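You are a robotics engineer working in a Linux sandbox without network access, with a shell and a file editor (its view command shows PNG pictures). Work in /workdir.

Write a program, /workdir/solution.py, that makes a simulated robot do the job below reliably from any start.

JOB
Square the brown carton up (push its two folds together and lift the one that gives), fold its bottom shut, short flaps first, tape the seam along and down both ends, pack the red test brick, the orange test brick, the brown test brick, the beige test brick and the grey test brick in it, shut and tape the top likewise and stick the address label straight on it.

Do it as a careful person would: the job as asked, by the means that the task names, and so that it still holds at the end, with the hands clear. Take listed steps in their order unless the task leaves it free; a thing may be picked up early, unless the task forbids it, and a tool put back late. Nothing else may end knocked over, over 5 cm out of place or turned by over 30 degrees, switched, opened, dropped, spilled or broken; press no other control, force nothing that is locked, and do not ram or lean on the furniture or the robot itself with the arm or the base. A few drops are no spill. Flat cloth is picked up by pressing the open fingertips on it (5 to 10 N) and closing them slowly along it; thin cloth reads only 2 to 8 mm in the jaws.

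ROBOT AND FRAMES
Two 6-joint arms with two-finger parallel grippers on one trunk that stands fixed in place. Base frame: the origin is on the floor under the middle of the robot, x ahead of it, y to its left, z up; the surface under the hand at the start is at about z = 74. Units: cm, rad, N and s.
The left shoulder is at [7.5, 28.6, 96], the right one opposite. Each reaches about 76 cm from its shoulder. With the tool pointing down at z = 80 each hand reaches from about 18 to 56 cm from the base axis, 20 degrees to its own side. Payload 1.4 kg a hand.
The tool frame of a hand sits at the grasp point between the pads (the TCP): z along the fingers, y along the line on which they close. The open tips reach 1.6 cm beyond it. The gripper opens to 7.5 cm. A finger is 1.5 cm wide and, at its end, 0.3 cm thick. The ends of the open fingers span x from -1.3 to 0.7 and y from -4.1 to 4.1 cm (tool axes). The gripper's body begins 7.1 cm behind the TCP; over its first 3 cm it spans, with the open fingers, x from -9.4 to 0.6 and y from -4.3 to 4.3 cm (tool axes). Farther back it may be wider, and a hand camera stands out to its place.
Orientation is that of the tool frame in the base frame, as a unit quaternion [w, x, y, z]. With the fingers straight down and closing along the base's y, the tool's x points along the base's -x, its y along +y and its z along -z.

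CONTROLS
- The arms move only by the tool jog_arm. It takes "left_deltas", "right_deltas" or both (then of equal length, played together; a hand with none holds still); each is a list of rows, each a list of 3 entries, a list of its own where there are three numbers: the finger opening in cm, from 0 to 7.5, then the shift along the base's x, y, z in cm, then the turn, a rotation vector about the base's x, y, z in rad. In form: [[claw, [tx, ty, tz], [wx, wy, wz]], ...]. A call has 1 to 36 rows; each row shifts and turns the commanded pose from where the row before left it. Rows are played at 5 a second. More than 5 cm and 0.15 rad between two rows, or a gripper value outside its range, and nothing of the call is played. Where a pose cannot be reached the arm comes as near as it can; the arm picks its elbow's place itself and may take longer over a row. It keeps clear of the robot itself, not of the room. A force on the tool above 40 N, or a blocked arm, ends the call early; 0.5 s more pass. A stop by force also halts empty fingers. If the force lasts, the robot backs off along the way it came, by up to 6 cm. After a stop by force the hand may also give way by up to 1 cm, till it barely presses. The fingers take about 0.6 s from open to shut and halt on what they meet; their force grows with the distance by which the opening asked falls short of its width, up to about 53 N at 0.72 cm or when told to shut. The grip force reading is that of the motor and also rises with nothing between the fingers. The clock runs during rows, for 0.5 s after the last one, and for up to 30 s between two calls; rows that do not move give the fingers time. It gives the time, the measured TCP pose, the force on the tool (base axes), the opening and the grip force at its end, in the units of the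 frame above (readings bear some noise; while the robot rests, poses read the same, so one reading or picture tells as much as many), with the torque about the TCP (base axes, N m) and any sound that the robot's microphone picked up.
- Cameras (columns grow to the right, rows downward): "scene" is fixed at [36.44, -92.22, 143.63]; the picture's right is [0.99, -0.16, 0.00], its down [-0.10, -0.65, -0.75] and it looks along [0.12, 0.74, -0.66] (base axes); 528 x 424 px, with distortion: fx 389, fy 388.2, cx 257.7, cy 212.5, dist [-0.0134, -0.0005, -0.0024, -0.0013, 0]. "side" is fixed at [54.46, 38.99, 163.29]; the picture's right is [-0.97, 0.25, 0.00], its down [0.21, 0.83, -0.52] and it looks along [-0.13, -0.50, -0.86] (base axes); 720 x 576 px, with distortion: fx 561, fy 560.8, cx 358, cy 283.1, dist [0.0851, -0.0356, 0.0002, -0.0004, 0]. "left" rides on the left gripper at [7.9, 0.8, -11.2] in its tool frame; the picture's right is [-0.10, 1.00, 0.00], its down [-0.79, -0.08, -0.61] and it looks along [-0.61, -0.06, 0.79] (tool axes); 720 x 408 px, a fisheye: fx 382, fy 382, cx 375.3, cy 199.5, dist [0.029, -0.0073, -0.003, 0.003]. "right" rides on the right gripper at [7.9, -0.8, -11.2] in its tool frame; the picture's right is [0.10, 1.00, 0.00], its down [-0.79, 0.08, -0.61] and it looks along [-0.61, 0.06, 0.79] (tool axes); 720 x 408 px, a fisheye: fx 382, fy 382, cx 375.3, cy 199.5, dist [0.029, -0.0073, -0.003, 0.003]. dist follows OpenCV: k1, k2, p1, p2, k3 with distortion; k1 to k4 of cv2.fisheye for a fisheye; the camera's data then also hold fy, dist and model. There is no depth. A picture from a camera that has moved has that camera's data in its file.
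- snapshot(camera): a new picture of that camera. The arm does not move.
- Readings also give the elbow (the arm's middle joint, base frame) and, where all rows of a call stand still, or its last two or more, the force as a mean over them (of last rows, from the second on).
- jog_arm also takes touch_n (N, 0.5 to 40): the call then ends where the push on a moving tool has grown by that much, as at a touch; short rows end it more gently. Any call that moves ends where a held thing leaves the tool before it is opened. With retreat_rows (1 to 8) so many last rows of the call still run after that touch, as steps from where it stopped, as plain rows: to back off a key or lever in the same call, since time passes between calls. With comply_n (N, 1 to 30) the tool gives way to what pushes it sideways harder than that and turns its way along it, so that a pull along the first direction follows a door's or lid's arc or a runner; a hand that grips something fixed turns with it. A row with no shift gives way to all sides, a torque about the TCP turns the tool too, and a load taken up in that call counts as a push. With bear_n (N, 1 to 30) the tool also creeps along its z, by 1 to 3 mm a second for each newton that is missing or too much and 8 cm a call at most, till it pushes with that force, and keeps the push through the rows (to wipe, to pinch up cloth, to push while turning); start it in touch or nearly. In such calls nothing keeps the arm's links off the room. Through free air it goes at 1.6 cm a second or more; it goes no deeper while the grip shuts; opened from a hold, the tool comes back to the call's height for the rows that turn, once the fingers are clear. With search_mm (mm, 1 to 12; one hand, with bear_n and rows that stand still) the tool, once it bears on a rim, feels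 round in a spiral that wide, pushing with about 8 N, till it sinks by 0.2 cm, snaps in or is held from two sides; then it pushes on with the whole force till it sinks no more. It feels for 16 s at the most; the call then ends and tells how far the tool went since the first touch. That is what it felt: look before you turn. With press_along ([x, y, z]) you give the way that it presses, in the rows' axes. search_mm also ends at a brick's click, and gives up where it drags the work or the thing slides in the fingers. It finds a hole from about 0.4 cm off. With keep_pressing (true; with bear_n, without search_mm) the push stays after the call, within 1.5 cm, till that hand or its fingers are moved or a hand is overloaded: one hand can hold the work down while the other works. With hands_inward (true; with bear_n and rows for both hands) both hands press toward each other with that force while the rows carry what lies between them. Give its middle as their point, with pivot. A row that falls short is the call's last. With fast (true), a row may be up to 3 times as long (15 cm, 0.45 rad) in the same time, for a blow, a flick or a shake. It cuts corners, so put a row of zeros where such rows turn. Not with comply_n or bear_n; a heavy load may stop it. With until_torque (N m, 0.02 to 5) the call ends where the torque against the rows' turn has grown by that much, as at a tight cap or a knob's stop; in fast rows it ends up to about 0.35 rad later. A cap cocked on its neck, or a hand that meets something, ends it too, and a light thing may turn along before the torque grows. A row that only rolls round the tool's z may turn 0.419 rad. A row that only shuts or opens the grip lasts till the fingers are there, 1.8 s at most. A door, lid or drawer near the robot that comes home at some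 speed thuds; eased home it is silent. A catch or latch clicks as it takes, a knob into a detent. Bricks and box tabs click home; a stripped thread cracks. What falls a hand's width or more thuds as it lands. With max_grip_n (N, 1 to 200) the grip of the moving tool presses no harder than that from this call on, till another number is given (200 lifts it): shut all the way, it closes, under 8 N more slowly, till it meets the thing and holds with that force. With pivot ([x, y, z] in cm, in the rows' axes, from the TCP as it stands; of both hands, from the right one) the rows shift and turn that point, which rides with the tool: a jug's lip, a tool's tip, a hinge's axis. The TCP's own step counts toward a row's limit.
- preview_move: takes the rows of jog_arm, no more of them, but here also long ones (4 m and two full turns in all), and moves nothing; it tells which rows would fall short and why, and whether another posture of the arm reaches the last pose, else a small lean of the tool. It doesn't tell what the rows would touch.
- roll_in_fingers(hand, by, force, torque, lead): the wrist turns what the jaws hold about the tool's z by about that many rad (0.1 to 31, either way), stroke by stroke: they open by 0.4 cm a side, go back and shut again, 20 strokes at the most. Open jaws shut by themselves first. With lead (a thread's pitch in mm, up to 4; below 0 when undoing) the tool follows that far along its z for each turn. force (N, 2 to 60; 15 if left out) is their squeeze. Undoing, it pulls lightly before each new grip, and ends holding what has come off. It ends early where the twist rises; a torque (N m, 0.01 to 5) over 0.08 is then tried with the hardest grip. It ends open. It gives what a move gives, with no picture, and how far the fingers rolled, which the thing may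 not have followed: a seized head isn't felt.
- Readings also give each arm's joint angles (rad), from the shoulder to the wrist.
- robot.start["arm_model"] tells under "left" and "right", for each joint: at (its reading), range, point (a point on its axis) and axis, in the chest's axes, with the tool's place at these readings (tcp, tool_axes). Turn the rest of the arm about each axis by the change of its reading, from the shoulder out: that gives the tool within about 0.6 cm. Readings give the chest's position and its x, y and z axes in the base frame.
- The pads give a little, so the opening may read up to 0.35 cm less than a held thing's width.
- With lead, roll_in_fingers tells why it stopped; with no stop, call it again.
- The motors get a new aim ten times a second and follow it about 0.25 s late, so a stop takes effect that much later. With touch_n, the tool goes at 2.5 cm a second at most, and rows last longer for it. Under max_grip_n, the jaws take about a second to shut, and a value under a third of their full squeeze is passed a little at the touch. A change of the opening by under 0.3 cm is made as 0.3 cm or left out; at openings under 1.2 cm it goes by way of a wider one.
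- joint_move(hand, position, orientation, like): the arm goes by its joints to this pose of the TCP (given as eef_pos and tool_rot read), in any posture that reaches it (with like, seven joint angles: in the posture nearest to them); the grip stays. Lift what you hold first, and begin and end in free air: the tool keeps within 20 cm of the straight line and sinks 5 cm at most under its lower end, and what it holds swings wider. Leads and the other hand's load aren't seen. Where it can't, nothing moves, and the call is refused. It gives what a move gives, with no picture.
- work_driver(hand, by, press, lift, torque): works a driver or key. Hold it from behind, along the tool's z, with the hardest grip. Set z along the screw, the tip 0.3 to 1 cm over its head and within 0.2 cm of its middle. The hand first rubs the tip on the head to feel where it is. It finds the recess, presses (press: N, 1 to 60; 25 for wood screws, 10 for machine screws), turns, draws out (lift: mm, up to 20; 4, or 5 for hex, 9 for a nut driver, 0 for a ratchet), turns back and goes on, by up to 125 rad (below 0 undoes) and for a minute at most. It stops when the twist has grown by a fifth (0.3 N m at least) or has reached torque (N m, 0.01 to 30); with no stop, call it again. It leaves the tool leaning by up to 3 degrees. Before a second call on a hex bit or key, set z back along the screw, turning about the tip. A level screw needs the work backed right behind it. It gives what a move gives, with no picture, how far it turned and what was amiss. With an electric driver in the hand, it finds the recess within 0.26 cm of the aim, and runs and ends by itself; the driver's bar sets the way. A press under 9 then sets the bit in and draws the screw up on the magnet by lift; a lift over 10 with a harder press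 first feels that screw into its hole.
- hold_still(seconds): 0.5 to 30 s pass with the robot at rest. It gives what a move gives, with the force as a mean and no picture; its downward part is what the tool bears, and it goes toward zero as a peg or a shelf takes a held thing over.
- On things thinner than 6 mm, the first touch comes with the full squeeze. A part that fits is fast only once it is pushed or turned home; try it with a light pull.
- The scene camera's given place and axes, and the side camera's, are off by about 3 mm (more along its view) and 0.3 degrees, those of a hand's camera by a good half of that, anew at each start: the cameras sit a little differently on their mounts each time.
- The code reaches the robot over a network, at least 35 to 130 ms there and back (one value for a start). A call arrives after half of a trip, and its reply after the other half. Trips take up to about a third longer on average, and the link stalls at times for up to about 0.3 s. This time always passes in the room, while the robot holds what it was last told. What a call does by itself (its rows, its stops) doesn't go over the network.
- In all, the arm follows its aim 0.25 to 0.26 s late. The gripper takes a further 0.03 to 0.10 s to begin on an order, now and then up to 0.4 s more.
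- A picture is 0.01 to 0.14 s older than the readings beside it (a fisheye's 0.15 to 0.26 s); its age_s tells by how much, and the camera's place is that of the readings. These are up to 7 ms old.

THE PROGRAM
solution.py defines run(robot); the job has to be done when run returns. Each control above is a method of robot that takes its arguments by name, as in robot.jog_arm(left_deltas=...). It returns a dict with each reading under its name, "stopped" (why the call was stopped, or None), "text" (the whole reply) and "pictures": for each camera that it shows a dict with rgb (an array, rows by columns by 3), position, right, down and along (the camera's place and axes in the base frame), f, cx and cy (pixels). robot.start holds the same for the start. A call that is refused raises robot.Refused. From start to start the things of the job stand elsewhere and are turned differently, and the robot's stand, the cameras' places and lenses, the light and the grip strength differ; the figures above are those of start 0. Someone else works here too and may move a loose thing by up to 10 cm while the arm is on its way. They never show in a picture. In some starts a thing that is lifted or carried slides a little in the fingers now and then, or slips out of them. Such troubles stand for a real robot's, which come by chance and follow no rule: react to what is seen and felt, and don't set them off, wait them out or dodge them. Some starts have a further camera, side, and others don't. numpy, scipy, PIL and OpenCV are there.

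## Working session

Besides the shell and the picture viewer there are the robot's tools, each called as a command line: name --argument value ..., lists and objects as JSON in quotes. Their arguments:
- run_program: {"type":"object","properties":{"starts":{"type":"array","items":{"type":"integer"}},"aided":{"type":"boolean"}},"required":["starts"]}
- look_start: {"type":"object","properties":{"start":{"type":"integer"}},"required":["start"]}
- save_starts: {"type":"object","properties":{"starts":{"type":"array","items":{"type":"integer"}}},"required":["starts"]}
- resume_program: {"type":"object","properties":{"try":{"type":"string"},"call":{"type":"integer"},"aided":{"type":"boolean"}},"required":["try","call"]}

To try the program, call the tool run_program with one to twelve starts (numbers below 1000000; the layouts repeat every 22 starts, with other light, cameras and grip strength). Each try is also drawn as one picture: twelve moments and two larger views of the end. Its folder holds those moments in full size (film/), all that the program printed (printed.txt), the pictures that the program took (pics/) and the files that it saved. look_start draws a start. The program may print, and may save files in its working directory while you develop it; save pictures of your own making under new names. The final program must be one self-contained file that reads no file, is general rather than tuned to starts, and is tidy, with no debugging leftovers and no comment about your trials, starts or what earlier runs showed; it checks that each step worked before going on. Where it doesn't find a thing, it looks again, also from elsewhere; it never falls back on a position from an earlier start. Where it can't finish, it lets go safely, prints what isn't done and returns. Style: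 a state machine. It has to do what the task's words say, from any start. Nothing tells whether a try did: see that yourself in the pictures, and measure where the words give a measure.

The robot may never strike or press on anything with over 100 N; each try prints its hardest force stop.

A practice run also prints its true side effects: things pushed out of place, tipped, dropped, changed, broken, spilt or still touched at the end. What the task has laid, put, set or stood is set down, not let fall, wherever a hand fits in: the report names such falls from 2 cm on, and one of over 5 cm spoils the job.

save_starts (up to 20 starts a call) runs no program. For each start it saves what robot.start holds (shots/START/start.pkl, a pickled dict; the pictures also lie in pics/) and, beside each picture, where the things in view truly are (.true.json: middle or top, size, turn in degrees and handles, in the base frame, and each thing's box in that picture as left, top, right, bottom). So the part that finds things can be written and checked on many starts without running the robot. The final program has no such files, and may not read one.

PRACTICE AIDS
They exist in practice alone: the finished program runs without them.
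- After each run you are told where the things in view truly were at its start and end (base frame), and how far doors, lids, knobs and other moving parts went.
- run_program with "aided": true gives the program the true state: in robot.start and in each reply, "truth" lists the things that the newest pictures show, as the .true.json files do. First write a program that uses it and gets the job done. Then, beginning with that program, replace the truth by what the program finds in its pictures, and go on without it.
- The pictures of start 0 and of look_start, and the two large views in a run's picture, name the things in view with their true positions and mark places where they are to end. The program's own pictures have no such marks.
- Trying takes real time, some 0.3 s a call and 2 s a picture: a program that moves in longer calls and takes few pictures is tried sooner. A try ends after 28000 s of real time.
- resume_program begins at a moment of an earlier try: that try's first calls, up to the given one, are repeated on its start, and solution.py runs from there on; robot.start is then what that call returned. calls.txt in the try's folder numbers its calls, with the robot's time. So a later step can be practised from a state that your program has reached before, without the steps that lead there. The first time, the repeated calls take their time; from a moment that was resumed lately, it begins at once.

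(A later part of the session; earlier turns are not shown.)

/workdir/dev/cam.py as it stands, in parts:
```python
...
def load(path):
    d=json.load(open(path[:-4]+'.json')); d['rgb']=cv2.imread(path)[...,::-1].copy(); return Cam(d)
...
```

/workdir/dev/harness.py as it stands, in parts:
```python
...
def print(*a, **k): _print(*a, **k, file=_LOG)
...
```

```bash
cd /workdir && cat src/d_eyes.py; cat dev/harness.py; cat dev/x
```

```text
class Fitted:
    """Counts the outline points that the latest fit had in view, and those that lay on an edge."""

    seen = matched = 0

    def sure(self, count, share=0.55):
        return self.matched >= count and self.matched >= share * self.seen


class Thing(Fitted):
    """Something in the pictures: shape(numbers) lists its prisms with their poses, and x, y and yaw come first."""

    def __init__(self, shape, numbers, spread=(), hinges=()):
        self.shape, self.numbers = shape, np.array(numbers, float)
        self.hinges = hinges  # which of the numbers are angles of folds, to be found anywhere between open and shut
        self.spread = np.r_[np.tile((10, 10, 30), len(numbers) > len(spread)), spread]
        self.expected = self.numbers.copy()

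    def parts(self):
        return self.shape(self.numbers)


class Shot(Fitted):
    """A picture in terms of brightness and colour ratios, with the camera that took it and what the arms hide."""

    def __init__(self, name, picture, rig):
        self.name, self.picture = name, picture
        self.given = Pose(picture["position"], np.column_stack([picture[k] for k in ("right", "down", "along")]))
        self.joints = {h: rig.joints(h) for h in HANDS}
        self.widths = {h: rig.width(h) for h in HANDS}
        self.wobble = np.zeros(6)
        logs = np.log(cv2.GaussianBlur(np.float32(picture["rgb"]), (0, 0), 0.7) + 8)
        self.features = np.dstack([logs.mean(2), logs[..., 0] - logs[..., 1], logs[..., 1] - logs[..., 2]])
        self.pose = self.free = None
        self.maps = {}

    def place(self, error, wobble):
        """Where the camera truly was, given its calibration and this picture's own small error."""
        pose = self.given
        if self.name in HANDS:
            arm, joints = Arm(self.name, error[6:]), self.joints[self.name]
            pose = arm.chain(joints + arm.offsets)[0] * NOMINAL[self.name].chain(joints)[0].inv() * pose
        return pose * nudge(error[:6] + wobble)

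    def project(self, points):
        local = (np.asarray(points, np.float32) - np.float32(self.pose.p)) @ np.float32(self.pose.R)
        x, y, z = np.moveaxis(local, -1, 0)
        lens = self.picture
        k = [float(v) for v in lens.get("dist", np.zeros(5))]
        if lens.get("model") == "fisheye":
            r = np.hypot(x, y) + 1e-9
            t = np.minimum(np.arctan2(r, z), 1.5)
            s = t * t
            gain = t * (1 + s * (k[0] + s * (k[1] + s * (k[2] + s * k[3])))) / r
            x, y = x * gain, y * gain
        else:
            z = np.maximum(z, 0.9 * np.hypot(x, y) + 1e-6)
            x, y = x / z, y / z
            s = x * x + y * y
            gain = 1 + s * (k[0] + s * (k[1] + s * k[4]))
            x, y = (x * gain + 2 * k[2] * x * y + k[3] * (s + 2 * x * x), y * gain + k[2] * (s + 2 * y * y) + 2 * k[3] * x * y)
        return np.float32(np.stack([lens["f"] * x + lens["cx"], lens.get("fy", lens["f"]) * y + lens["cy"]], -1) - 0.5)

    def scale(self, points):
        """Pixels per cm at these points."""
        return self.picture["f"] / np.linalg.norm(np.asarray(points) - self.pose.p, axis=-1)

    @staticmethod
    def sample(image, pixels):
        """The image at a grid of pixels; zero outside it."""
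        return cv2.remap(image, np.float32(pixels), None, cv2.INTER_LINEAR)

    def mask_arms(self):
        free = np.ones(self.features.shape[:2], np.float32)
        for hand, arm in ARMS.items():
            balls = arm_balls(hand, arm.chain(self.joints[hand] + arm.offsets)[0], self.widths[hand])
            own = hand == self.name
            balls = balls[self.pose.inv()(balls[:, :3])[:, 2] > (2 if own else 0)]
            radii = (balls[:, 3] + (0.35 if own else 1.0)) * self.scale(balls[:, :3])
            for (u, v), radius in zip(self.project(balls[:, :3]), radii):
                cv2.circle(free, (int(u), int(v)), int(radius), 0, -1)
        free[:2], free[-2:], free[:, :2], free[:, -2:] = 0, 0, 0, 0
        self.free = free

    def table_colour(self):
        spots = self.project(np.dstack([*np.mgrid[34:70:1.5, -70:40:1.5], np.full((24, 74), TABLE)]))
        values = self.sample(self.features, spots)[self.sample(self.free, spots) > 0.99]
        warmth = values[:, 1] + values[:, 2]
        return np.median(values[warmth < np.quantile(warmth, 0.35)], 0)

    def like(self, colour):
        if colour not in self.maps:
            self.maps[colour] = np.float32(likeness(self.features, colour))
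        return self.maps[colour]

    def outline(self, parts, others=()):
        """For each prism, the points in view at which its colour ends: its index, points in its frame, ways out."""
        eye = self.pose.p
        found = [prism.contour(pose.inv()(eye)) for pose, prism in parts]
        owner = np.concatenate([np.full(len(points), i) for i, (points, _) in enumerate(found)])
        local = np.vstack([points for points, _ in found])
        points = np.vstack([pose(points) for (pose, _), (points, _) in zip(parts, found)])
        out = np.vstack([out @ pose.R.T for (pose, _), (_, out) in zip(parts, found)])
        colours = np.array([prism.colour for _, prism in parts])[owner]
        near = 1 - 0.4 / np.linalg.norm(points - eye, axis=1)
        keep = np.ones(len(points), bool)
        for i, (pose, prism) in enumerate([*parts, *others]):
            back = pose.inv()
            beside = prism.hit(back(eye), back(points + 0.25 * out))
            keep &= np.where((colours == prism.colour) & (i < len(parts)), np.isinf(beside), beside > near) | (owner == i)
            keep &= (prism.hit(back(eye), back(points)) > near) | (owner == i) | (colours == "hole")
        return owner[keep], local[keep], points[keep], out[keep]

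    def edges(self, parts, others, reach):
        """Looks across the outline, within reach cm, for the step from each prism's colour to another.

        Gives the points (prism's index, own frame), the normals in the picture, the offsets found and their weights."""
        owner, local, points, out = self.outline(parts, others)
        pixels = self.project(points)
        normals = self.project(points + 0.2 * out) - pixels
        normals /= np.maximum(np.linalg.norm(normals, axis=1), 1e-6)[:, None]
        keep = self.sample(self.free, pixels[None])[0] > 0.99 if len(pixels) else np.zeros(0, bool)
        owner, local, points, pixels, normals = (a[keep] for a in (owner, local, points, pixels, normals))
        if not len(owner):
            return None
        span = np.maximum(reach * self.scale(points), 2.0)
        steps = np.arange(-math.ceil(span.max()) - 3, math.ceil(span.max()) + 3.1, 0.5)
        lines = pixels[:, None] + steps[:, None] * normals[:, None]
        profile, free = self.sample(self.features, lines), self.sample(self.free, lines) > 0.99
        like = np.zeros(free.shape)
        for i in np.unique(owner):
            like[owner == i] = likeness(profile[owner == i], parts[i][1].colour)
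        change = np.linalg.norm((profile[:, 7:-3] - profile[:, 3:-7]) * (0.5, 1, 1), axis=2)
        inside, outside = np.maximum(like[:, :-10], like[:, 2:-8]), like[:, 10:]
        quality = np.sqrt(np.minimum(change, 1) * inside * (1 - 0.85 * outside)) * free[:, :-10] * free[:, 10:]
        peaks = change >= np.maximum(np.roll(change, 1, 1), np.roll(change, -1, 1))
        best = (quality * peaks * np.exp(-0.5 * (steps[5:-5] / span[:, None]) ** 2))[:, 1:-1].argmax(1) + 1
        rows = np.arange(len(best))
        before, at, after = (change[rows, best + k] for k in (-1, 0, 1))
        offsets = steps[5:-5][best] + np.clip(0.25 * (before - after) / (before - 2 * at + after - 1e-6), -0.5, 0.5)
        return owner, local, normals, offsets, np.clip((quality[rows, best] - 0.12) / 0.15, 0, 1)

    def probes(self, parts, depth, others=()):
        """Pairs of points just within and just outside the outline, by colour."""
        owner, _, points, out = self.outline(parts, others)
        colours = np.array([prism.colour for _, prism in parts])[owner]
        depths = np.where(colours == "hole", 0.6, depth)[:, None]
        return {c: ((points - depths * out)[colours == c], (points + depths * out)[colours == c]) for c in set(colours)}

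    def agreement(self, probes, shifts):
        """How well the probes match the picture, for each of many shifts of them."""
        total = np.zeros(len(shifts))
        for colour, pair in probes.items():
            inner, outer = (self.project(np.float32(p[::2]) + np.float32(shifts)[:, None]) for p in pair)
            free = self.sample(self.free, inner) * self.sample(self.free, outer)
            total += (free * (self.sample(self.like(colour), inner) - self.sample(self.like(colour), outer) - 0.2)).sum(1)
        return total


class Eyes:
    """Takes pictures, finds things in them, and calibrates the cameras and the arms' joints against each other."""

    FIXED = vec(0.25, 0.25, 0.4, 0.25, 0.25, 0.25)  # how far off a camera may sit, in cm and degrees
    RIDING = np.r_[0.15, 0.15, 0.2, 0.15, 0.15, 0.15, 0.6, 0.6, 0.6, 4, 2.5, 2.5, 0.6, 0.6, 0.6]  # then the arm's own errors
    WOBBLE = vec(0.15, 0.15, 0.15, 0.25, 0.25, 0.25)

    def __init__(self, robot, rig):
        self.robot, self.rig = robot, rig
        self.fixed = [name for name in robot.start["pictures"] if name not in HANDS]
        self.errors = {name: np.zeros(15 if name in HANDS else 6) for name in (*self.fixed, *HANDS)}
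        self.tints = {}

    def shoot(self, *names):
        return [self.develop(name, self.robot.snapshot(camera=name)["pictures"][name]) for name in names]

    def develop(self, name, picture):
        shot = Shot(name, picture, self.rig)
        shot.pose = shot.place(self.errors[name], shot.wobble)
        shot.mask_arms()
        if name not in self.tints:
            self.tints[name] = shot.table_colour()
        shot.features -= self.tints[name]
        return shot

    def search(self, thing, shots, reach, spin, step=1.0, others=()):
        """Moves a thing to where its outline matches best on a grid of places and turns. Gives the score."""
        along = np.arange(-reach, reach + 1e-6, step)
        shifts = np.array([(x, y, 0) for x in along for y in along])
        size = np.ptp(np.vstack([pose(prism.corners) for pose, prism in thing.parts()]), axis=0).max()
        best = (-np.inf,)
        for yaw in np.linspace(-spin, spin, 2 * math.ceil(math.radians(spin) * size / 2 / step / 1.3) + 1):
            numbers = thing.numbers.copy()
            numbers[2] += yaw
            parts = thing.shape(numbers)
            scores = sum(shot.agreement(shot.probes(parts, 0.3 + step / 2, others), shifts) for shot in shots)
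            numbers[:2] += shifts[scores.argmax(), :2]
            if scores.max() > best[0]:
                best = (scores.max(), numbers)
        thing.numbers = best[1]
        return best[0]

    def unfold(self, thing, shots, others=()):
        """Turns each of a thing's folds to the angle at which its outline matches best."""
        shifts = np.array([(x, y, 0) for x in (-0.7, 0, 0.7) for y in (-0.7, 0, 0.7)])

        def score(index, angle):
            parts = thing.shape(np.where(np.arange(len(thing.numbers)) == index, angle, thing.numbers))
            total = sum(shot.agreement(shot.probes(parts, 0.8, others), shifts) for shot in shots).max()
            return total - min(abs(angle - thing.expected[index]) / 5, 4)

        for index in thing.hinges:
            thing.numbers[index] = thing.expected[index] = max((thing.numbers[index], *range(2, 99, 6)), key=partial(score, index))

    def fit(self, things, shots, reaches=(1.2, 0.8, 0.5, 0.3, 0.3), calibrate=(), loose=1.0, others=(), moving=True):
        """Adjusts things, each picture's own error and the cameras named till the outlines lie on the edges seen."""
        blocks = [(t.numbers, t.expected, t.spread if moving else t.spread * 1e-4) for t in things]
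        blocks += [(s.wobble, 0, self.WOBBLE * (loose if s.name in HANDS else 0.3)) for s in shots]
        blocks += [(self.errors[name], 0, self.RIDING if name in HANDS else self.FIXED) for name in calibrate]
        ends = np.cumsum([len(block[0]) for block in blocks])
        slots = [slice(end - len(block[0]), end) for end, block in zip(ends, blocks)]
        for reach in reaches:
            shapes = [[t.shape(t.numbers + d) for d in 0.05 * np.eye(len(t.numbers) + 1, len(t.numbers), -1)] for t in things]
            rows, offsets, weights, sigmas, whose = [], [], [], [], []
            for j, shot in enumerate(shots):
                error = self.errors[shot.name]
                shot.pose = shot.place(error, shot.wobble)
                cameras = [(slots[len(things) + j], [shot.pose * nudge(d) for d in 0.05 * np.eye(6)])]
                if shot.name in calibrate:
                    cameras += [(slots[len(things) + len(shots) + calibrate.index(shot.name)],
                                 [shot.place(error + d, shot.wobble) for d in 0.05 * np.eye(len(error))])]
                for i, variants in enumerate(shapes):
                    rest = [part for k, v in enumerate(shapes) if k != i for part in v[0]]
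                    found = shot.edges(variants[0], [*rest, *others], reach)
                    if found is None:
                        continue
                    owner, local, normals, offset, weight = found
                    points, *moved = (np.einsum("nij,nj->ni", np.array([pose.R for pose, _ in parts])[owner], local)
                                      + np.array([pose.p for pose, _ in parts])[owner] for parts in variants)
                    pixels = shot.project(points)
                    slope = np.stack([((shot.project(points + 0.1 * d) - pixels) * normals).sum(1) / 0.1 for d in np.eye(3)], 1)
                    row = np.zeros((len(points), ends[-1]))
                    for slot, places in [(slots[i], moved)] + [(s, [(shot.pose * p.inv())(points) for p in poses]) for s, poses in cameras]:
                        row[:, slot] = np.stack([((place - points) * slope).sum(1) / 0.05 for place in places], 1)
                    rows.append(row)
                    offsets.append(offset)
                    weights.append(weight)
                    sigmas.append(np.hypot(0.6, 0.1 * shot.scale(points)))
                    whose.append(np.full((len(points), 2), (i, j)))
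            for item in (*things, *shots):
                item.seen = item.matched = 0
            if not rows:
                return
            rows, (offsets, weights, sigmas, whose) = np.vstack(rows), map(np.concatenate, (offsets, weights, sigmas, whose))
            prior = 1 / np.concatenate([block[2] for block in blocks]) ** 2
            pull = np.concatenate([block[1] - block[0] for block in blocks])
            step = np.zeros(ends[-1])
            for slack in (1 + 3 * reach, 1 + 2 * reach, 1 + reach, 1.3):
                w = weights / sigmas ** 2 / (1 + ((offsets - rows @ step) / sigmas / slack) ** 2) ** 2
                step = np.linalg.solve(rows.T @ (rows * w[:, None]) + np.diag(prior), rows.T @ (w * offsets) + prior * pull)
            for (values, _, _), slot in zip(blocks, slots):
                values += step[slot]
            good = (weights > 0.3) & (np.abs(offsets - rows @ step) < 2.2 * sigmas)
            for column, items in zip(whose.T, (things, shots)):
                for i, item in enumerate(items):
                    item.seen, item.matched = int((column == i).sum()), int(good[column == i].sum())
        for shot in shots:
            shot.pose = shot.place(self.errors[shot.name], shot.wobble)

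    def spots(self, colour, shots, region, height, size, count):
        """The likeliest places of a patch of colour, about size cm wide, at a height over a region of the table."""
        grid = np.mgrid[region[0]:region[1]:0.5, region[2]:region[3]:0.5]
        points = np.dstack([*grid, np.full(grid.shape[1:], height)])
        free = [shot.sample(shot.free, shot.project(points)) for shot in shots]
        votes = sum(f * shot.sample(shot.like(colour), shot.project(points)) for f, shot in zip(free, shots)) / (sum(free) + 0.3)
        votes = cv2.GaussianBlur(votes, (0, 0), size * 0.7) - 0.6 * cv2.GaussianBlur(votes, (0, 0), size * 2.5)
        peaks = np.argwhere((votes == cv2.dilate(votes, np.ones((7, 7)))) & (votes > 0.06))
        return [points[i, j, :2] for i, j in sorted(peaks, key=lambda p: -votes[p[0], p[1]])[:count]]

    def best(self, candidates, shots, reach, spin, step=1.0, others=()):
        """Of several guesses at a thing, the one that the pictures bear out best, fitted to them."""
        if not candidates:
            return None
        thing = max(candidates, key=lambda t: self.search(t, shots, reach, spin, step, others))
        if thing.hinges:
            self.unfold(thing, shots, others)
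            self.search(thing, shots, 1.5, 3, 0.75, others)
        thing.expected[:3] = thing.numbers[:3]
        self.fit([thing], shots, others=others)
        return thing

    def refind(self, thing, shots, count, others=(), wide=12):
        """Fits a thing to new pictures, near where it was or else farther off. Tells whether it was found."""
        before, fits = thing.numbers.copy(), []
        for reach, spin, step in ((1.5, 6, 0.75), (wide, 5 * wide, 1.0)):
            thing.numbers, thing.expected = before.copy(), before.copy()
            self.best([thing], shots, reach, spin, step, others)
            if thing.sure(count, 0.75):
                return True
            if thing.sure(count):
                fits.append((thing.matched, thing.numbers))
        thing.numbers = max(fits, key=lambda fit: fit[0])[1] if fits else before
        return bool(fits)

    def align(self, shot, things):
        """Finds where a hand's camera, not yet calibrated, stood towards things whose places are known."""
        parts = [part for thing in things for part in thing.parts()]
        along = np.arange(-6, 6.1, 0.75)
        shifts = np.array([(x, y, 0) for x in along for y in along])
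        start, best = shot.place(self.errors[shot.name], np.zeros(6)), (-np.inf,)
        centre = np.r_[(start.p + start.R[:, 2] * 25)[:2], TABLE]
        for angle, rise in itertools.product((-5, 0, 5), (-2, 0, 2)):
            shot.pose = start.turned(turn(Z, angle), centre).shifted(rise * Z)
            scores = shot.agreement(shot.probes(parts, 0.8), shifts)
            if scores.max() > best[0]:
                best = (scores.max(), shot.pose.shifted(-shifts[scores.argmax()]))
        change = start.inv() * best[1]
        shot.wobble = np.r_[change.p, np.degrees(rotvec(change.R))]
        self.fit(things, [shot], (2.0, 1.5, 1.2, 0.8), loose=25, moving=False)

    def calibrate(self, things, shots):
        """Works out the errors of the cameras and arms from pictures of things that the fixed cameras have found."""
        for shot in shots:
            if shot.name in HANDS:
                self.align(shot, things)
        self.fit(things, shots, (1.0, 0.6, 0.4), loose=25)
        good = [shot for shot in shots if shot.name not in HANDS or shot.sure(60, 0.6)]
        self.fit(things, good, (0.5, 0.5), calibrate=tuple(self.errors))
        for shot in shots:
            shot.wobble[:] = 0
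        self.fit(things, shots, (1.0, 0.6, 0.4, 0.3), calibrate=tuple(self.errors))
        for hand in HANDS:
            self.rig.calibrate(hand, self.errors[hand][6:])
        for shot in shots:
            shot.mask_arms()
        return all(sum(shot.name == hand and shot.sure(60, 0.65) for shot in shots) >= 3 for hand in HANDS)


# ---------------------------------------------------------------- dev harness
import pickle as _pk, os as _os, glob as _glob, time as _time, sys as _sys
np.set_printoptions(precision=2, suppress=True, linewidth=200)
_LOG = open('log.txt', 'w', buffering=1)
_print = print
def print(*a, **k): _print(*a, **k, file=_LOG)
_STD = ('time:', 'left_', 'right_', 'chest ', 'right joints', 'left joints', 'taken')


class Spy:
    def __init__(self, robot):
        self._r = robot; self.start = robot.start; self.Refused = robot.Refused; self.n = 0; self.truth = robot.start.get('truth'); self.verbose = True; self.hist = []; self.rig = None; self.extra = {}

    def __getattr__(self, name):
        f = getattr(self._r, name)

        def call(**kw):
            self.flush()
            r = f(**kw)
            self.n += 1
            if r.get('truth') is not None: self.truth = r['truth']
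            self.pending = self.n
            if name not in ('snapshot', 'preview_move'):
                notes = [l for l in r['text'].split('\n') if l.strip() and not l.startswith(_STD)]
                if self.verbose or notes or r['stopped']:
                    hs = [h for h in HANDS if h + '_deltas' in kw or kw.get('hand') == h] or HANDS
                    print('#%d t%.0f %s' % (self.n, r['time'], name[:3]), ' | '.join('%s p%s F%s w%.2f' % (h[0], np.round(r[h + '_eef_pos'], 1), np.round(r.get(h + '_mean force', r[h + '_wrist_force']), 0), r[h + '_grip_width']) for h in hs), ' // '.join(notes).replace('the force on the tool changed by as much as was asked','TOUCH').replace("; the commanded pose now lies on the row's line, as far along as the tool got",' (aim on line)')[:400])
            elif name == 'preview_move':
                print('#%d preview' % self.n, r['text'][:500])
            return r
        return call

    pending = None
    snap = staticmethod(lambda: None)

    def flush(self):
        if self.pending and self.rig is not None:
            n = self.pending; self.pending = None; self.snap()
            self.saved[n] = _pk.dumps(dict(aim={h: (self.rig.aim[h].p, self.rig.aim[h].R) for h in HANDS}, sent={h: (self.rig.sent[h].p, self.rig.sent[h].R) for h in HANDS}, drag=self.rig.drag, claw=self.rig.claw, extra=self.extra, last={k: v for k, v in self.rig.last.items() if k not in ('pictures', 'truth', 'arm_model')}))

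    def dump(self):
        self.flush()
        _pk.dump((self.model, self.saved), open('ckpt.pkl', 'wb'))


def boot(robot):
    spy = Spy(robot); spy.saved = {}
    global RESUME
    if isinstance(RESUME, list):
        def miss(r):
            last = _pk.loads(_pk.load(open('/workdir/runs/%s/ckpt.pkl' % r[0], 'rb'))[1][r[1]])['last']
            return sum(np.abs(np.array(last[k]) - robot.start[k]).sum() for k in ('left_eef_pos', 'right_eef_pos', 'time'))
        RESUME = min(RESUME, key=miss) if robot.start['time'] > 0 else None
    spy.which = RESUME
    if RESUME:
        spy.model, saved = _pk.load(open('/workdir/runs/%s/ckpt.pkl' % RESUME[0], 'rb'))
        spy.n = RESUME[1]; spy.saved = {k: v for k, v in saved.items() if k <= spy.n}
        st = _pk.loads(saved[spy.n]); spy.extra = st['extra']
        rig = Rig(spy); rig.aim = {h: Pose(*st['aim'][h]) for h in HANDS}; rig.claw = st['claw']; rig.sent = {h: Pose(*st.get('sent', st['aim'])[h]) for h in HANDS}; rig.drag = st.get('drag', rig.drag)
        if 'left_eef_pos' not in rig.last: rig.last = st['last']
    else:
        spy.model = {k: robot.start[k] for k in ('arm_model', 'chest position')}
        rig = Rig(spy)
    spy.rig = rig
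    return spy, rig


def T(spy, name):
    th = spy.truth['things'] if isinstance(spy.truth, dict) else spy.truth
    return [t for t in th if t['name'] == name]


def report(spy, tag='', cams=()):
    seen = {}
    for c in cams:
        spy.snapshot(camera=c)
        for t in (spy.truth['things'] if isinstance(spy.truth, dict) else spy.truth or []): seen[t['name']] = t
    if not cams:
        for t in (spy.truth['things'] if isinstance(spy.truth, dict) else spy.truth or []): seen[t['name']] = t
    out = []
    for n, t in sorted(seen.items()):
        if 'now' in t and abs(t['now']) > 2.5 and n.split()[2:] not in (['back', 'wall'], ['right', 'wall']): out.append('%s %.0f' % (''.join(w[0] if w != 'back' else 'k' for w in n.split()[2:]), t['now']))
    for n in ('brown carton', 'red tape gun'):
        if n in seen: t = seen[n]; out.append('%s %s yaw %s tilt %s' % (n[-6:], t['centre'], t.get('yaw'), t.get('tilt')))
    print('   TRUE', tag, '; '.join(out))
    return seen


def run(robot):
    spy, rig = boot(robot)
    try:
        experiment(spy, rig)
    except Exception:
        import traceback; print('CRASH', '\n'.join(l[:200] for l in traceback.format_exc().split('\n') if not l.strip().startswith(('~', '^'))))
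    finally:
        spy.dump()
#!/bin/bash
# usage: dev/x [try call]... < experiment source
cd /workdir; mkdir -p exps; n=$(ls exps | wc -l); cat > exps/e$n.py
R="["; while [ -n "$1" ]; do R="$R(\"$1\", $2), "; shift 2; done; R="$R]"
(cat src/a_base.py src/b_rig.py $(ls src/[c-z]_*.py) dev/harness.py $(ls dev/common.py 2>/dev/null) exps/e$n.py; echo; echo "RESUME = $R") > solution.py; python3 -m py_compile solution.py && echo built e$n
```

```bash
cd /workdir && cat dev/common.py | head -150; ls runs | tail -12; dev/ol 064_start154 220 "== tape" | head -40
```

```text
_T0 = _time.time()


def go(spy, rig, state='survey', until=(), fails=4):
    job = make_job(spy, rig); spy.stop.update(states=until, fails=fails); print('== END', job.work(state), '#%d' % spy.n); return job


def freeze(o):
    if isinstance(o, Pose): return ('@pose', o.p.copy(), o.R.copy())
    if isinstance(o, Thing): return ('@thing', freeze({k: (v.copy() if isinstance(v, np.ndarray) else v) for k, v in o.__dict__.items()}))
    if isinstance(o, partial): return ('@partial', freeze(o.func), freeze(list(o.args)))
    if callable(o): return ('@f', o.__name__)
    if isinstance(o, Counter): return Counter(o)
    if isinstance(o, dict): return {k: freeze(v) for k, v in o.items()}
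    if isinstance(o, list): return [freeze(v) for v in o]
    if isinstance(o, tuple): return ('@tuple', [freeze(v) for v in o])
    if isinstance(o, Prism): return ('@prism', dict(o.__dict__))
    if isinstance(o, Block): return ('@block', freeze(o.pose), o.half * 2)
    return o


def thaw(o):
    if isinstance(o, tuple) and o and isinstance(o[0], str):
        if o[0] == '@pose': return Pose(o[1], o[2])
        if o[0] == '@thing': t = Thing.__new__(Thing); t.__dict__.update(thaw(o[1])); return t
        if o[0] == '@partial': return partial(thaw(o[1]), *thaw(o[2]))
        if o[0] == '@tuple': return tuple(thaw(v) for v in o[1])
        if o[0] == '@block': return Block(thaw(o[1]), o[2])
        if o[0] == '@prism': p = Prism.__new__(Prism); p.__dict__.update(o[1]); return p
        if o[0] == '@f': return globals()[o[1]]
    if isinstance(o, Counter): return o
    if isinstance(o, dict): return {k: thaw(v) for k, v in o.items()}
    if isinstance(o, list): return [thaw(v) for v in o]
    return o


def make_job(spy, rig):
    spy.verbose = False
    job = Job.__new__(Job); job.robot, job.rig = spy, rig; job.eyes = eyes = Eyes.__new__(Eyes); eyes.robot, eyes.rig = spy, rig
    if 'job' in spy.extra:
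        job.__dict__.update(thaw(spy.extra['job'])); eyes.fixed, eyes.errors, eyes.tints = spy.extra['eyes']
        for h in HANDS: ARMS[h].calibrate(spy.extra['arms'][h])
    else:
        Job.__init__(job, spy); job.rig = job.eyes.rig = rig; eyes = job.eyes; eyes.fixed = ['scene']; eyes.errors.pop('side', None); spy.extra['arms'] = {h: np.zeros(9) for h in HANDS}
    cal = rig.calibrate
    def calibrate(h, e): spy.extra['arms'][h] = np.array(e); cal(h, e); print('   cal', h, np.round(e, 1))
    rig.calibrate = calibrate
    def snap(): spy.extra['job'] = freeze({k: v for k, v in job.__dict__.items() if k not in ('robot', 'rig', 'eyes', 'note', 'look')}); spy.extra['eyes'] = (eyes.fixed, eyes.errors, eyes.tints)
    spy.snap = snap
    job_stop = spy.stop = {'states': (), 'fails': 4}
    def note(tag, cams=(), quiet=False, plain=False, state=None):
        if state: return state in spy.stop['states'] or sum(job.failures.values()) - spy.fails0 >= spy.stop['fails']
        if plain: return print(tag, 'from #%d' % spy.n, 'real %.0f' % (_time.time() - _T0))
        if not quiet: report(spy, '#%d %s' % (spy.n, tag), cams)
    job.note = note; spy.fails0 = sum(job.failures.values())
    develop = eyes.develop
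    def dev(name, pic):
        shot = develop(name, pic); shot.n = spy.n; return shot
    eyes.develop = dev
    refind = eyes.refind
    def ref(thing, shots, *a, **k):
        b = thing.numbers.copy(); ok = refind(thing, shots, *a, **k)
        print('   look', [(s.n, s.name) for s in shots], getattr(thing.shape, 'args', None) or thing.shape.__name__, ok, '%d/%d' % (thing.matched, thing.seen), thing.numbers.round(1), 'moved', (thing.numbers - b).round(1)[:3]); return ok
    eyes.refind = ref
    return job


def steps(spy, job, *names):
    for n in names:
        for job.tries in range(3):
            print('== %s from #%d t%.0f' % (n, spy.n, job.rig.last['time']))
            try:
                getattr(job, n)(); break
            except Setback as e:
                print('   SETBACK', e, e.state)
                if e.state or job.tries == 2: return False
    print('== done #%d' % spy.n); return True


def show(spy, name):
    for t in T(spy, name): print('   ', {k: v for k, v in t.items() if k not in ('box',)})
059_start90
060_start90
061_start110
062_start107
063_start112
063_start126
063_start129
063_start132
064_start111
064_start113
064_start148
064_start154
== tape t428 from #183 real 713
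   look [(186, 'right')] gun_shape True 57/62 [ 42.8 -60.   30.5] moved [-0.2  0.1  0.3]
   TRUE #196 gun fit [ 0.06  0.14 -0.05 -0.49  1.38  1.14] 73/123 kbf 89; fbf 90; lbf 94; lw 89; rbf 92; carton [36.4, -29.7, 87.6] yaw -62.0 tilt 90; pe gun [55.6, -46.8, 108.1] yaw 115.0 tilt 90
   TRUE #197 roll [-15.6  -5.8 105. ] -> [ -0.1 -15.8  -6. ] F[ 0. -1. -1.] kbf 89; fbf 90; lbf 94; lw 89; rbf 92; carton [36.4, -29.7, 87.6] yaw -62.0 tilt 90; pe gun [55.9, -46.6, 98.7] yaw 114.0 tilt 91
   TRUE #199 roll [-13.6  -5.8 105. ] -> [ -0.3 -13.5  -6.2] F[ 2. -7. -4.] kbf 89; fbf 90; lbf 94; lw 89; rbf 92; carton [36.4, -29.7, 87.6] yaw -62.0 tilt 90; pe gun [54.7, -45.1, 98.4] yaw 115.0 tilt 91
   TRUE #201 roll [-13.6   0.  105. ] -> [ -0.3 -13.3  -0.2] F[-0. -1. -8.] kbf 89; fbf 90; lbf 94; lw 89; rbf 92; carton [36.3, -29.4, 87.6] yaw -61.0 tilt 90; pe gun [54.6, -44.9, 104.3] yaw 116.0 tilt 91
   TRUE #203 roll [-12.4   1.4  85. ] -> [ -2.2 -13.3  -2. ] F[ 3. -9. -0.] kbf 89; fbf 90; lbf 94; lw 89; rbf 92; carton [36.3, -29.4, 87.6] yaw -61.0 tilt 90; pe gun [51.3, -41.6, 104.7] yaw -107.0 tilt 87
#205 t473 jog r p[ 45.6 -30.7 109.2] F[ 6. -8. -1.] w2.18 heard: rip
   TRUE #205 roll [-3.   1.4 80. ] -> [-4.5 -5.2 -3.3] F[  2. -10.  -1.] kbf 89; fbf 90; lbf 94; lw 88; rbf 91; carton [31.9, -22.4, 87.6] yaw -67.0 tilt 90; pe gun [45.5, -34.0, 103.7] yaw -100.0 tilt 83
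#207 t477 jog l p[ 48.  -15.8  96.8] F[-4.  2.  1.] w4.03 heard: snap
   TRUE #211 roll [10.5  1.4 42. ] -> [-1.2 13.2 -3.7] F[-2. -3. -4.] kbf 52; fbf 53; lbf 94; rbf 90; carton [16.5, -6.8, 84.7] yaw -90.0 tilt 73; pe gun [34.6, -9.5, 102.6] yaw -62.0 tilt 88
   TRUE #213 roll [12.4  1.4 40. ] -> [-0.6 13.6 -1.4] F[-2. -3. -6.] kbf 52; fbf 53; lbf 94; rbf 90; carton [16.5, -6.8, 84.7] yaw -90.0 tilt 73; pe gun [34.1, -8.1, 104.5] yaw -61.0 tilt 90
   TRUE #215 roll [13.6 -0.8 40. ] -> [-0.7 13.2 -1.7] F[-1. -1. -1.] kbf 52; fbf 53; lbf 94; rbf 90; carton [16.5, -6.8, 84.7] yaw -90.0 tilt 73; pe gun [33.9, -7.9, 103.9] yaw -61.0 tilt 91
   TRUE #217 roll [13.6 -0.8 40. ] -> [-2.4 10.6 -1. ] F[-1.  0. -2.] kbf 52; fbf 53; lbf 94; rbf 90; carton [16.5, -6.8, 84.7] yaw -90.0 tilt 73; pe gun [33.9, -9.6, 104.0] yaw -66.0 tilt 90
   TRUE #219 roll [13.6 -5.8 40. ] -> [-1.9 11.  -5.8] F[0. 0. 2.] kbf 52; fbf 53; lbf 94; lw 88; rbf 90; carton [16.4, -6.8, 84.7] yaw -90.0 tilt 73; pe gun [34.2, -9.5, 99.4] yaw -65.0 tilt 91
   TRUE #221 roll [13.8 -5.8 40. ] -> [-0.1 13.6 -6.2] F[-0. -5. -2.] kbf 52; fbf 53; lbf 94; lw 92; rbf 90; carton [16.4, -6.8, 84.7] yaw -90.0 tilt 73; pe gun [34.2, -7.6, 99.4] yaw -61.0 tilt 93
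   TRUE #224 roll [13.8 -5.8 55. ] -> [ 0.3 14.6 -6. ] F[ 2.  3. -6.] kbf 52; fbf 53; lbf 94; lw 90; rbf 90; carton [16.4, -6.6, 84.7] yaw -90.0 tilt 74; pe gun [35.3, -9.9, 100.9] yaw -57.0 tilt 93
   TRUE #226 roll [13.8 -5.8 65. ] -> [ 0.2 14.5 -6.1] F[ 1.  2. -8.] kbf 52; fbf 53; lbf 94; rbf 90; carton [16.4, -6.6, 84.7] yaw -90.0 tilt 74; pe gun [36.4, -12.3, 101.1] yaw -56.0 tilt 93
   TRUE #228 roll [13.8 -5.8 72. ] -> [ 0.1 14.3 -5.9] F[ 1.  1. -7.] kbf 52; fbf 53; lbf 94; rbf 90; carton [16.4, -6.5, 84.7] yaw -90.0 tilt 74; pe gun [37.2, -14.0, 101.2] yaw -53.0 tilt 92
   TRUE #230 roll [19.5 -5.8 72. ] -> [ 1.  19.1 -5.3] F[-1. -5. -5.] kbf 52; fbf 53; lbf 94; lw 89; rbf 90; carton [16.4, -6.5, 84.8] yaw -90.0 tilt 75; pe gun [35.6, -9.5, 102.0] yaw -49.0 tilt 95
   TRUE #232 roll [19.5  8.  65. ] -> [-0.1 20.4  7.1] F[-2. -4. -9.] kbf 52; fbf 53; lbf 94; lw 89; rbf 90; carton [16.4, -6.5, 84.9] yaw -90.0 tilt 75; pe gun [33.6, -7.4, 114.4] yaw -55.0 tilt 93
   TRUE #233 cut kbf 52; fbf 53; lbf 94; lw 89; rbf 90; carton [16.4, -6.5, 84.9] yaw -90.0 tilt 75; pe gun [33.6, -7.4, 114.4] yaw -55.0 tilt 93
   look [(242, 'right')] gun_shape True 55/60 [ 42.9 -60.   34.9] moved [ 0.1 -0.   4.3]
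== END done #242
```

```bash
cd /workdir && ls runs | grep -E "^0(3[5-9]|4|5[0-1])" | tr '\n' ' '; echo; for r in runs/050*; do echo $r; grep -n -E "roll|rip|snap|==" $r/log.txt | cut -c1-250 | tail -60; done; grep -l "roll" exps/* | tr '\n' ' '
```

```text
035_start27 035_start31 035_start4 036_start4 037_start4 038_start4 039_start4 040_start4 041_start4 042_start4 043_start4 044_start4 045_start4 046_start4 047_start4 048_start4 049_start4 050_start4 051_start2 051_start4 051_start9 
runs/050_start4
28:      roller true [  0.4 -19.1   3.4] [-0.99 -0.09 -0.07] h 93 read [  0.5 -19.1   3.4] left [0.3 5.6 1.1]
34:      roller true [  0.5 -13.9  -4.9] [-1.   -0.   -0.02] h 104 read [  0.2 -13.5  -5. ] left [0.2 4.8 1.1]
35:#102 t231 jog r p[ 47.4 -43.6 111.3] F[ 4. -4. -3.] w2.18 heard: rip, rip // stops so far: 2, the hardest at 40 N
37:      roller true [-0.1 -8.8  1.9] [-1.   -0.02 -0.  ] h 112 read [-0.5 -8.6  1.7] left [0.2 4.8 1.1]
38:#104 t235 jog l p[ 39.  -19.7  94.9] F[ 1. -2.  8.] w4.00 | r p[ 45.3 -37.8 113.9] F[ 3. -2.  6.] w2.18 heard: rip, rip // stops so far: 2, the hardest at 40 N
40:      roller true [  0.1 -10.1   1.5] [-1.    0.03  0.  ] h 87 read [ -0.2 -10.3   1.6] left [0.4 5.5 1.1]
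41:#106 t240 jog r p[ 41.9 -28.1 114.2] F[ 1. -2.  7.] w2.18 heard: rip, rip, rip // stops so far: 2, the hardest at 40 N
43:      roller true [-0.1 -3.4  1.5] [-1.    0.04  0.  ] h 77 read [-0.2 -2.7  1.8] left [0.4 5.6 1.1]
48:      roller true [-0.2 -3.4  1.5] [-1.    0.02  0.  ] h 77 read [-0.2 -2.6  1.8] left [6.3 7.8 0.9]
49:#112 t253 jog r p[ 37.8 -14.  111.6] F[ 1. -2.  7.] w2.18 heard: rip, rip, rip // stops so far: 2, the hardest at 40 N
50:#113 t258 jog r p[ 34.3  -4.3 107. ] F[-1. -5.  1.] w2.18 right hand out of reach, approached as far as the arm can: row 19 (row 19: the arm would meet the other arm; short by 0.3 cm and 0.0 rad) // heard: rip, rip // stops so far: 2, the hardest 
52:      roller true [0.6 7.2 1.7] [-1.    0.01  0.  ] h 28 read [-0.6  8.7  0.6] left [6.3 7.8 0.9]
55:      roller true [0.6 7.2 1.7] [-1.    0.01  0.  ] h 28 read [-0.6  8.8  0.6] left [6.3 7.8 0.9]
56:#117 t266 jog r p[31.8  0.9 96.6] F[-1. -4.  5.] w2.18 heard: rip // stops so far: 2, the hardest at 40 N
58:      roller true [-1.6  9.2  1.5] [-0.99  0.1   0.07] h -4 read [-3.9  9.7 -0.1] left [6.3 7.8 0.9]
59:#119 t269 jog l p[ 44.6 -15.4  94.6] F[-5.  3. -1.] w0.00 | r p[31.6  2.5 97. ] F[ 0. -4.  5.] w2.18 heard: rip // stops so far: 2, the hardest at 40 N
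62:      roller true [-0.3 10.7  1.5] [-1.    0.04  0.07] h -4 read [-2.7 11.2 -0. ] left [18.2 43.1  5.1]
63:#122 t276 jog r p[ 33.5  -3.8 106.6] F[0. 2. 6.] w2.20 heard: rip, rip // stops so far: 2, the hardest at 40 N
65:      roller true [-0.7  8.   1.5] [-1.    0.05  0.  ] h 27 read [-1.8  9.5  0.2] left [18.2 43.1  5.1]
68:      roller true [-0.5  7.4  1.6] [-1.    0.08 -0.02] h 46 read [-0.   9.4  0.6] left [18.2 43.1  5.1]
69:#126 t280 jog r p[ 37.1 -10.8 113.9] F[-1.  1.  7.] w2.21 heard: rip // stops so far: 2, the hardest at 40 N
71:      roller true [ 3.5 11.9  1.8] [-0.99  0.04 -0.14] h 69 read [ 4.1 13.8  1.8] left [18.2 43.1  5.1]
72:#128 t283 jog r p[ 34.4  -4.5 106.8] F[-0. -5. -7.] w2.18 heard: snap // stops so far: 2, the hardest at 40 N
74:      roller true [-1.  18.1 -5.6] [-1.    0.03  0.07] h 68 read [-0.2 20.1 -5.5] left [18.2 43.2  5.1]
77:      roller true [-0.9 18.3  8.1] [-1.    0.04  0.05] h 60 read [-0.3 19.9  8. ] left [18.2 43.2  5.1]
exps/e10.py exps/e13.py exps/e26.py exps/e28.py exps/e29.py exps/e30.py exps/e33.py exps/e34.py 
```

```bash
cd /workdir && ls exps | wc -l; sed -n 1,60p runs/050_start4/log.txt | cut -c1-260; grep -l "roller true" exps/* dev/* tmp/src_ctx*/* 2>/dev/null; python3 - <<'E'
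import json,glob
f=sorted(glob.glob('/workdir/shots/4/pics/*scene*.true.json'))[0]
d=json.load(open(f))
for t in (d['things'] if isinstance(d,dict) else d): print({k:v for k,v in t.items() if k!='box'})
E
```

```text
63
#76 t178 jog r p[ 42.7 -56.8  83.6] F[-4.  2.  2.] w5.98 stops so far: 2, the hardest at 40 N
#77 t179 jog r p[ 42.7 -56.4  83.8] F[ 7. -3. -1.] w5.98 stops so far: 2, the hardest at 40 N
#78 t180 jog r p[ 42.6 -56.5  85.2] F[ 4. -3. -0.] w5.98 stops so far: 2, the hardest at 40 N
#79 t183 jog r p[ 42.6 -56.6  77.4] F[ 1. -1.  2.] w5.98 stops so far: 2, the hardest at 40 N
#80 t184 jog r p[ 42.6 -56.7  77.2] F[-0.  0.  3.] w2.20 stops so far: 2, the hardest at 40 N
#81 t187 jog r p[ 42.8 -56.6  82.4] F[ 0.  0. -8.] w2.18 stops so far: 2, the hardest at 40 N
w 2.18
#82 t189 jog r p[ 38.7 -61.5  82.5] F[-4.  6. -3.] w2.18 stops so far: 2, the hardest at 40 N
#83 t190 jog r p[ 38.6 -61.5  81.8] F[-5.  7. -2.] w2.18 stops so far: 2, the hardest at 40 N
#84 t193 jog r p[ 38.6 -61.6  77.1] F[-2.  2.  6.] w2.18 stops so far: 2, the hardest at 40 N
#85 t195 jog r p[ 38.5 -61.6  76.9] F[-1.  1.  3.] w5.98 stops so far: 2, the hardest at 40 N
#86 t196 jog r p[ 38.3 -61.2  84.5] F[ 8. -9. -1.] w5.98 stops so far: 2, the hardest at 40 N
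   TRUE gun kbf 90; kw 91; fbf 90; lbf 90; ltf 0; lw 89; rbf 90; carton [32.6, -29.0, 87.6] yaw -72.0 tilt 90; pe gun [42.9, -56.1, 76.9] yaw 32.0 tilt 0
staged [ 57.33 -52.82  76.9 ] 32.13622978853499 [ 56.92 -52.26  76.9 ]
#88 t204 jog r p[ 39.1 -60.5  84.3] F[ 3. -2. -1.] w5.98 stops so far: 2, the hardest at 40 N
#89 t206 jog r p[ 39.  -60.6  76.4] F[-0.  1.  2.] w5.98 stops so far: 2, the hardest at 40 N
#90 t207 jog r p[ 39.  -60.6  76.2] F[-1.  1.  2.] w2.20 stops so far: 2, the hardest at 40 N
#91 t210 jog r p[ 39.3 -60.4  81.5] F[ 2. -4. -8.] w2.18 stops so far: 2, the hardest at 40 N
w 2.18
   TRUE box kbf 90; kw 91; fbf 90; lbf 90; ltf 0; lw 89; rbf 90; carton [32.6, -29.0, 87.6] yaw -72.0 tilt 90; pe gun [43.1, -55.8, 81.9] yaw 30.0 tilt 2
[ 40.8 -26.2  92.7] 18.0
#94 t212 jog r p[ 39.4 -60.7  95.2] F[-1.  3. -7.] w2.18 stops so far: 2, the hardest at 40 N
#95 t217 jog r p[ 44.1 -53.9 106.5] F[ 4. -5. -2.] w2.18 stops so far: 2, the hardest at 40 N
#96 t221 jog r p[ 48.2 -48.  115.4] F[-3.  3. -8.] w2.18 stops so far: 2, the hardest at 40 N
   TRUE upright kbf 90; kw 91; fbf 90; lbf 90; ltf 0; lw 89; rbf 90; carton [32.6, -29.0, 87.6] yaw -72.0 tilt 90; pe gun [48.4, -49.7, 109.8] yaw 53.0 tilt 94
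B [-19.45   2.97  -0.87]
   TRUE start kbf 90; kw 91; fbf 90; lbf 90; ltf 0; lw 89; rbf 90; carton [32.6, -29.0, 87.6] yaw -72.0 tilt 90; pe gun [48.4, -49.7, 109.8] yaw 53.0 tilt 94
      roller true [  0.4 -19.1   3.4] [-0.99 -0.09 -0.07] h 93 read [  0.5 -19.1   3.4] left [0.3 5.6 1.1]
CALL 97
#98 t223 jog r p[ 48.8 -48.4 105.8] F[ 0.  1. -2.] w2.18 stops so far: 2, the hardest at 40 N
#99 t224 jog r p[ 48.3 -46.4 106. ] F[ 3. -5. -2.] w2.18 stops so far: 2, the hardest at 40 N
#100 t227 jog l p[ 39.1 -20.4  94.9] F[-4.  6.  8.] w4.00 | r p[ 48.2 -46.1 105.8] F[ 4. -7. -2.] w2.18 stops so far: 2, the hardest at 40 N
   TRUE on wall kbf 90; kw 91; fbf 90; lbf 90; ltf 0; lw 89; rbf 90; carton [32.6, -29.0, 87.6] yaw -72.0 tilt 90; pe gun [47.8, -47.0, 100.2] yaw 104.0 tilt 91
      roller true [  0.5 -13.9  -4.9] [-1.   -0.   -0.02] h 104 read [  0.2 -13.5  -5. ] left [0.2 4.8 1.1]
#102 t231 jog r p[ 47.4 -43.6 111.3] F[ 4. -4. -3.] w2.18 heard: rip, rip // stops so far: 2, the hardest at 40 N
   TRUE wall up kbf 90; kw 90; fbf 90; lbf 90; ltf 0; lw 90; rbf 90; carton [32.3, -28.6, 87.6] yaw -72.0 tilt 90; pe gun [46.6, -43.8, 105.7] yaw 109.0 tilt 90
      roller true [-0.1 -8.8  1.9] [-1.   -0.02 -0.  ] h 112 read [-0.5 -8.6  1.7] left [0.2 4.8 1.1]
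#104 t235 jog l p[ 39.  -19.7  94.9] F[ 1. -2.  8.] w4.00 | r p[ 45.3 -37.8 113.9] F[ 3. -2.  6.] w2.18 heard: rip, rip // stops so far: 2, the hardest at 40 N
   TRUE edge kbf 90; kw 90; fbf 90; lbf 90; ltf 0; lw 90; rbf 90; carton [32.3, -28.6, 87.6] yaw -72.0 tilt 90; pe gun [45.2, -39.8, 108.4] yaw -75.0 tilt 90
      roller true [  0.1 -10.1   1.5] [-1.    0.03  0.  ] h 87 read [ -0.2 -10.3   1.6] left [0.4 5.5 1.1]
#106 t240 jog r p[ 41.9 -28.1 114.2] F[ 1. -2.  7.] w2.18 heard: rip, rip, rip // stops so far: 2, the hardest at 40 N
   TRUE half kbf 90; kw 90; fbf 90; lbf 90; ltf 0; lw 90; rbf 90; carton [32.3, -28.6, 87.6] yaw -72.0 tilt 90; pe gun [42.2, -31.1, 108.9] yaw -74.0 tilt 90
      roller true [-0.1 -3.4  1.5] [-1.    0.04  0.  ] h 77 read [-0.2 -2.7  1.8] left [0.4 5.6 1.1]
#108 t243 jog l p[ 44.8 -15.5  96.7] F[-8.  4. -1.] w4.00 stops so far: 2, the hardest at 40 N
#109 t245 jog l p[ 44.7 -15.6  94.5] F[ 0. -1.  6.] w0.00 stops so far: 2, the hardest at 40 N
#110 t248 jog l p[ 44.6 -15.4  94.2] F[-4.  2.  9.] w0.00 stops so far: 2, the hardest at 40 N
   TRUE hold kbf 90; ktf 1; kw 90; fbf 90; lbf 90; ltf 0; lw 90; carton [32.3, -28.6, 87.6] yaw -72.0 tilt 90; pe gun [42.2, -31.1, 108.9] yaw -74.0 tilt 90
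      roller true [-0.2 -3.4  1.5] [-1.    0.02  0.  ] h 77 read [-0.2 -2.6  1.8] left [6.3 7.8 0.9]
#112 t253 jog r p[ 37.8 -14.  111.6] F[ 1. -2.  7.] w2.18 heard: rip, rip, rip // stops so far: 2, the hardest at 40 N
#113 t258 jog r p[ 34.3  -4.3 107. ] F[-1. -5.  1.] w2.18 right hand out of reach, approached as far as the arm can: row 19 (row 19: the arm would meet the other arm; short by 0.3 cm and 0.0 rad) // heard: rip, rip // stops so far: 2, the hardest at 40 N
   TRUE top kbf 90; ktf 1; kw 90; fbf 90; lbf 90; ltf 0; lw 90; carton [32.4, -28.6, 87.6] yaw -72.0 tilt 90; pe gun [36.1, -9.6, 105.3] yaw -72.0 tilt 90
      roller true [0.6 7.2 1.7] [-1.    0.01  0.  ] h 28 read [-0.6  8.7  0.6] left [6.3 7.8 0.9]
#115 t259 jog l p[ 44.7 -15.4  94.2] F[-3.  2.  9.] w0.00 | r p[ 34.3  -4.3 107. ] F[-0. -4.  2.] w2.18 right hand out of reach, approached as far as the arm can: row 1 (row 1: the arm would meet the other arm; short by 0.4 cm and 0.017 rad) // stops so far: 2
   TRUE edge kbf 90; ktf 1; kw 90; fbf 90; lbf 90; ltf 0; lw 90; carton [32.4, -28.6, 87.6] yaw -72.0 tilt 90; pe gun [36.1, -9.6, 105.3] yaw -72.0 tilt 90
      roller true [0.6 7.2 1.7] [-1.    0.01  0.  ] h 28 read [-0.6  8.8  0.6] left [6.3 7.8 0.9]
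#117 t266 jog r p[31.8  0.9 96.6] F[-1. -4.  5.] w2.18 heard: rip // stops so far: 2, the hardest at 40 N
   TRUE down kbf 90; ktf 1; kw 90; fbf 90; lbf 90; ltf 0; lw 90; carton [32.4, -28.6, 87.6] yaw -72.0 tilt 90; pe gun [33.7, -3.9, 98.0] yaw -77.0 tilt 86
      roller true [-1.6  9.2  1.5] [-0.99  0.1   0.07] h -4 read [-3.9  9.7 -0.1] left [6.3 7.8 0.9]
#119 t269 jog l p[ 44.6 -15.4  94.6] F[-5.  3. -1.] w0.00 | r p[31.6  2.5 97. ] F[ 0. -4.  5.] w2.18 heard: rip // stops so far: 2, the hardest at 40 N
#120 t273 jog l p[44.2 21.8 98.5] F[5. 0. 0.] w0.00 stops so far: 2, the hardest at 40 N
exps/e29.py
exps/e30.py
exps/e33.py
{'name': 'brown carton', 'centre': [47.0, -11.5, 74.2], 'size': [24.0, 10.1, 0.4], 'yaw': -90.0, 'tilt': 0, 'foot_top_z': [74.0, 74.3]}
{'name': 'test brick', 'centre': [41.1, 32.6, 75.6], 'size': [9.0, 4.2, 3.2], 'yaw': -29.0, 'tilt': 0, 'foot_top_z': [74.0, 77.2]}
{'name': 'brown carton inside', 'top': [42.5, -11.5, 82.8], 'size': [22.8, 15.8], 'yaw': -90.0}
{'name': 'test brick', 'centre': [56.7, 25.4, 75.6], 'size': [9.0, 4.2, 3.2], 'yaw': 179.0, 'tilt': 0, 'foot_top_z': [74.0, 77.2]}
{'name': 'test brick', 'centre': [41.7, 8.1, 75.6], 'size': [9.0, 4.2, 3.2], 'yaw': 173.0, 'tilt': 0, 'foot_top_z': [74.0, 77.2]}
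{'name': 'test brick', 'centre': [36.0, 24.0, 75.6], 'size': [9.0, 4.2, 3.2], 'yaw': 2.0, 'tilt': 0, 'foot_top_z': [74.0, 77.2]}
{'name': 'test brick', 'centre': [38.1, 16.0, 75.6], 'size': [9.0, 4.2, 3.2], 'yaw': 20.0, 'tilt': 0, 'foot_top_z': [74.0, 77.2]}
{'name': 'address label', 'centre': [58.5, 13.0, 81.5], 'size': [7.6, 11.4, 0.0], 'yaw': -90.0, 'tilt': 0, 'foot_top_z': [81.4, 81.6]}
{'name': 'brown carton left bottom flap', 'centre': [38.0, -8.0, 74.9], 'handles': [[34.5, -10.7, 75.0]], 'moves': 'turns', 'axis': [0.0, -1.0, 0.03], 'pivot': [42.3, -8.0, 74.9], 'now': 0.0, 'shut_open': [90.0, 0.0]}
{'name': 'brown carton front bottom flap', 'centre': [37.6, -11.5, 74.2], 'handles': [[34.1, -7.6, 74.2]], 'moves': 'turns', 'axis': [0.0, 1.0, 0.0], 'pivot': [41.9, -11.5, 74.2], 'now': 0.0, 'shut_open': [90.0, 0.0]}
{'name': 'brown carton left wall', 'centre': [47.0, -8.0, 74.9], 'moves': 'turns', 'axis': [-1.0, 0.0, 0.0], 'pivot': [47.0, -16.5, 75.0], 'now': 2.0, 'shut_open': [90.0, 0.0]}
{'name': 'brown carton back bottom flap', 'centre': [37.6, -28.5, 75.2], 'handles': [[34.1, -32.4, 75.2]], 'moves': 'turns', 'axis': [0.0, -1.0, 0.0], 'pivot': [41.9, -28.5, 75.2], 'now': 0.0, 'shut_open': [90.0, 0.0]}
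{'name': 'brown carton right bottom flap', 'centre': [38.0, -32.0, 74.5], 'handles': [[34.5, -29.3, 74.4]], 'moves': 'turns', 'axis': [0.0, 1.0, -0.03], 'pivot': [42.3, -32.0, 74.5], 'now': -0.0, 'shut_open': [90.0, 0.0]}
{'name': 'brown carton left top flap', 'centre': [56.0, -8.0, 74.9], 'handles': [[59.5, -8.0, 74.9]], 'moves': 'turns', 'axis': [0.0, 1.0, -0.03], 'pivot': [51.7, -8.0, 74.9], 'now': 0.0, 'shut_open': [90.0, 0.0]}
{'name': 'brown carton back wall', 'centre': [47.0, -28.5, 75.2], 'moves': 'turns', 'axis': [-1.0, 0.0, 0.0], 'pivot': [47.0, -40.5, 75.0], 'now': 178.0, 'shut_open': [90.0, 0.0]}
{'name': 'label feeder', 'centre': [61.1, 13.0, 77.7], 'size': [12.0, 11.8, 7.5], 'yaw': -90.0, 'tilt': 0, 'foot_top_z': [74.0, 81.5]}
```

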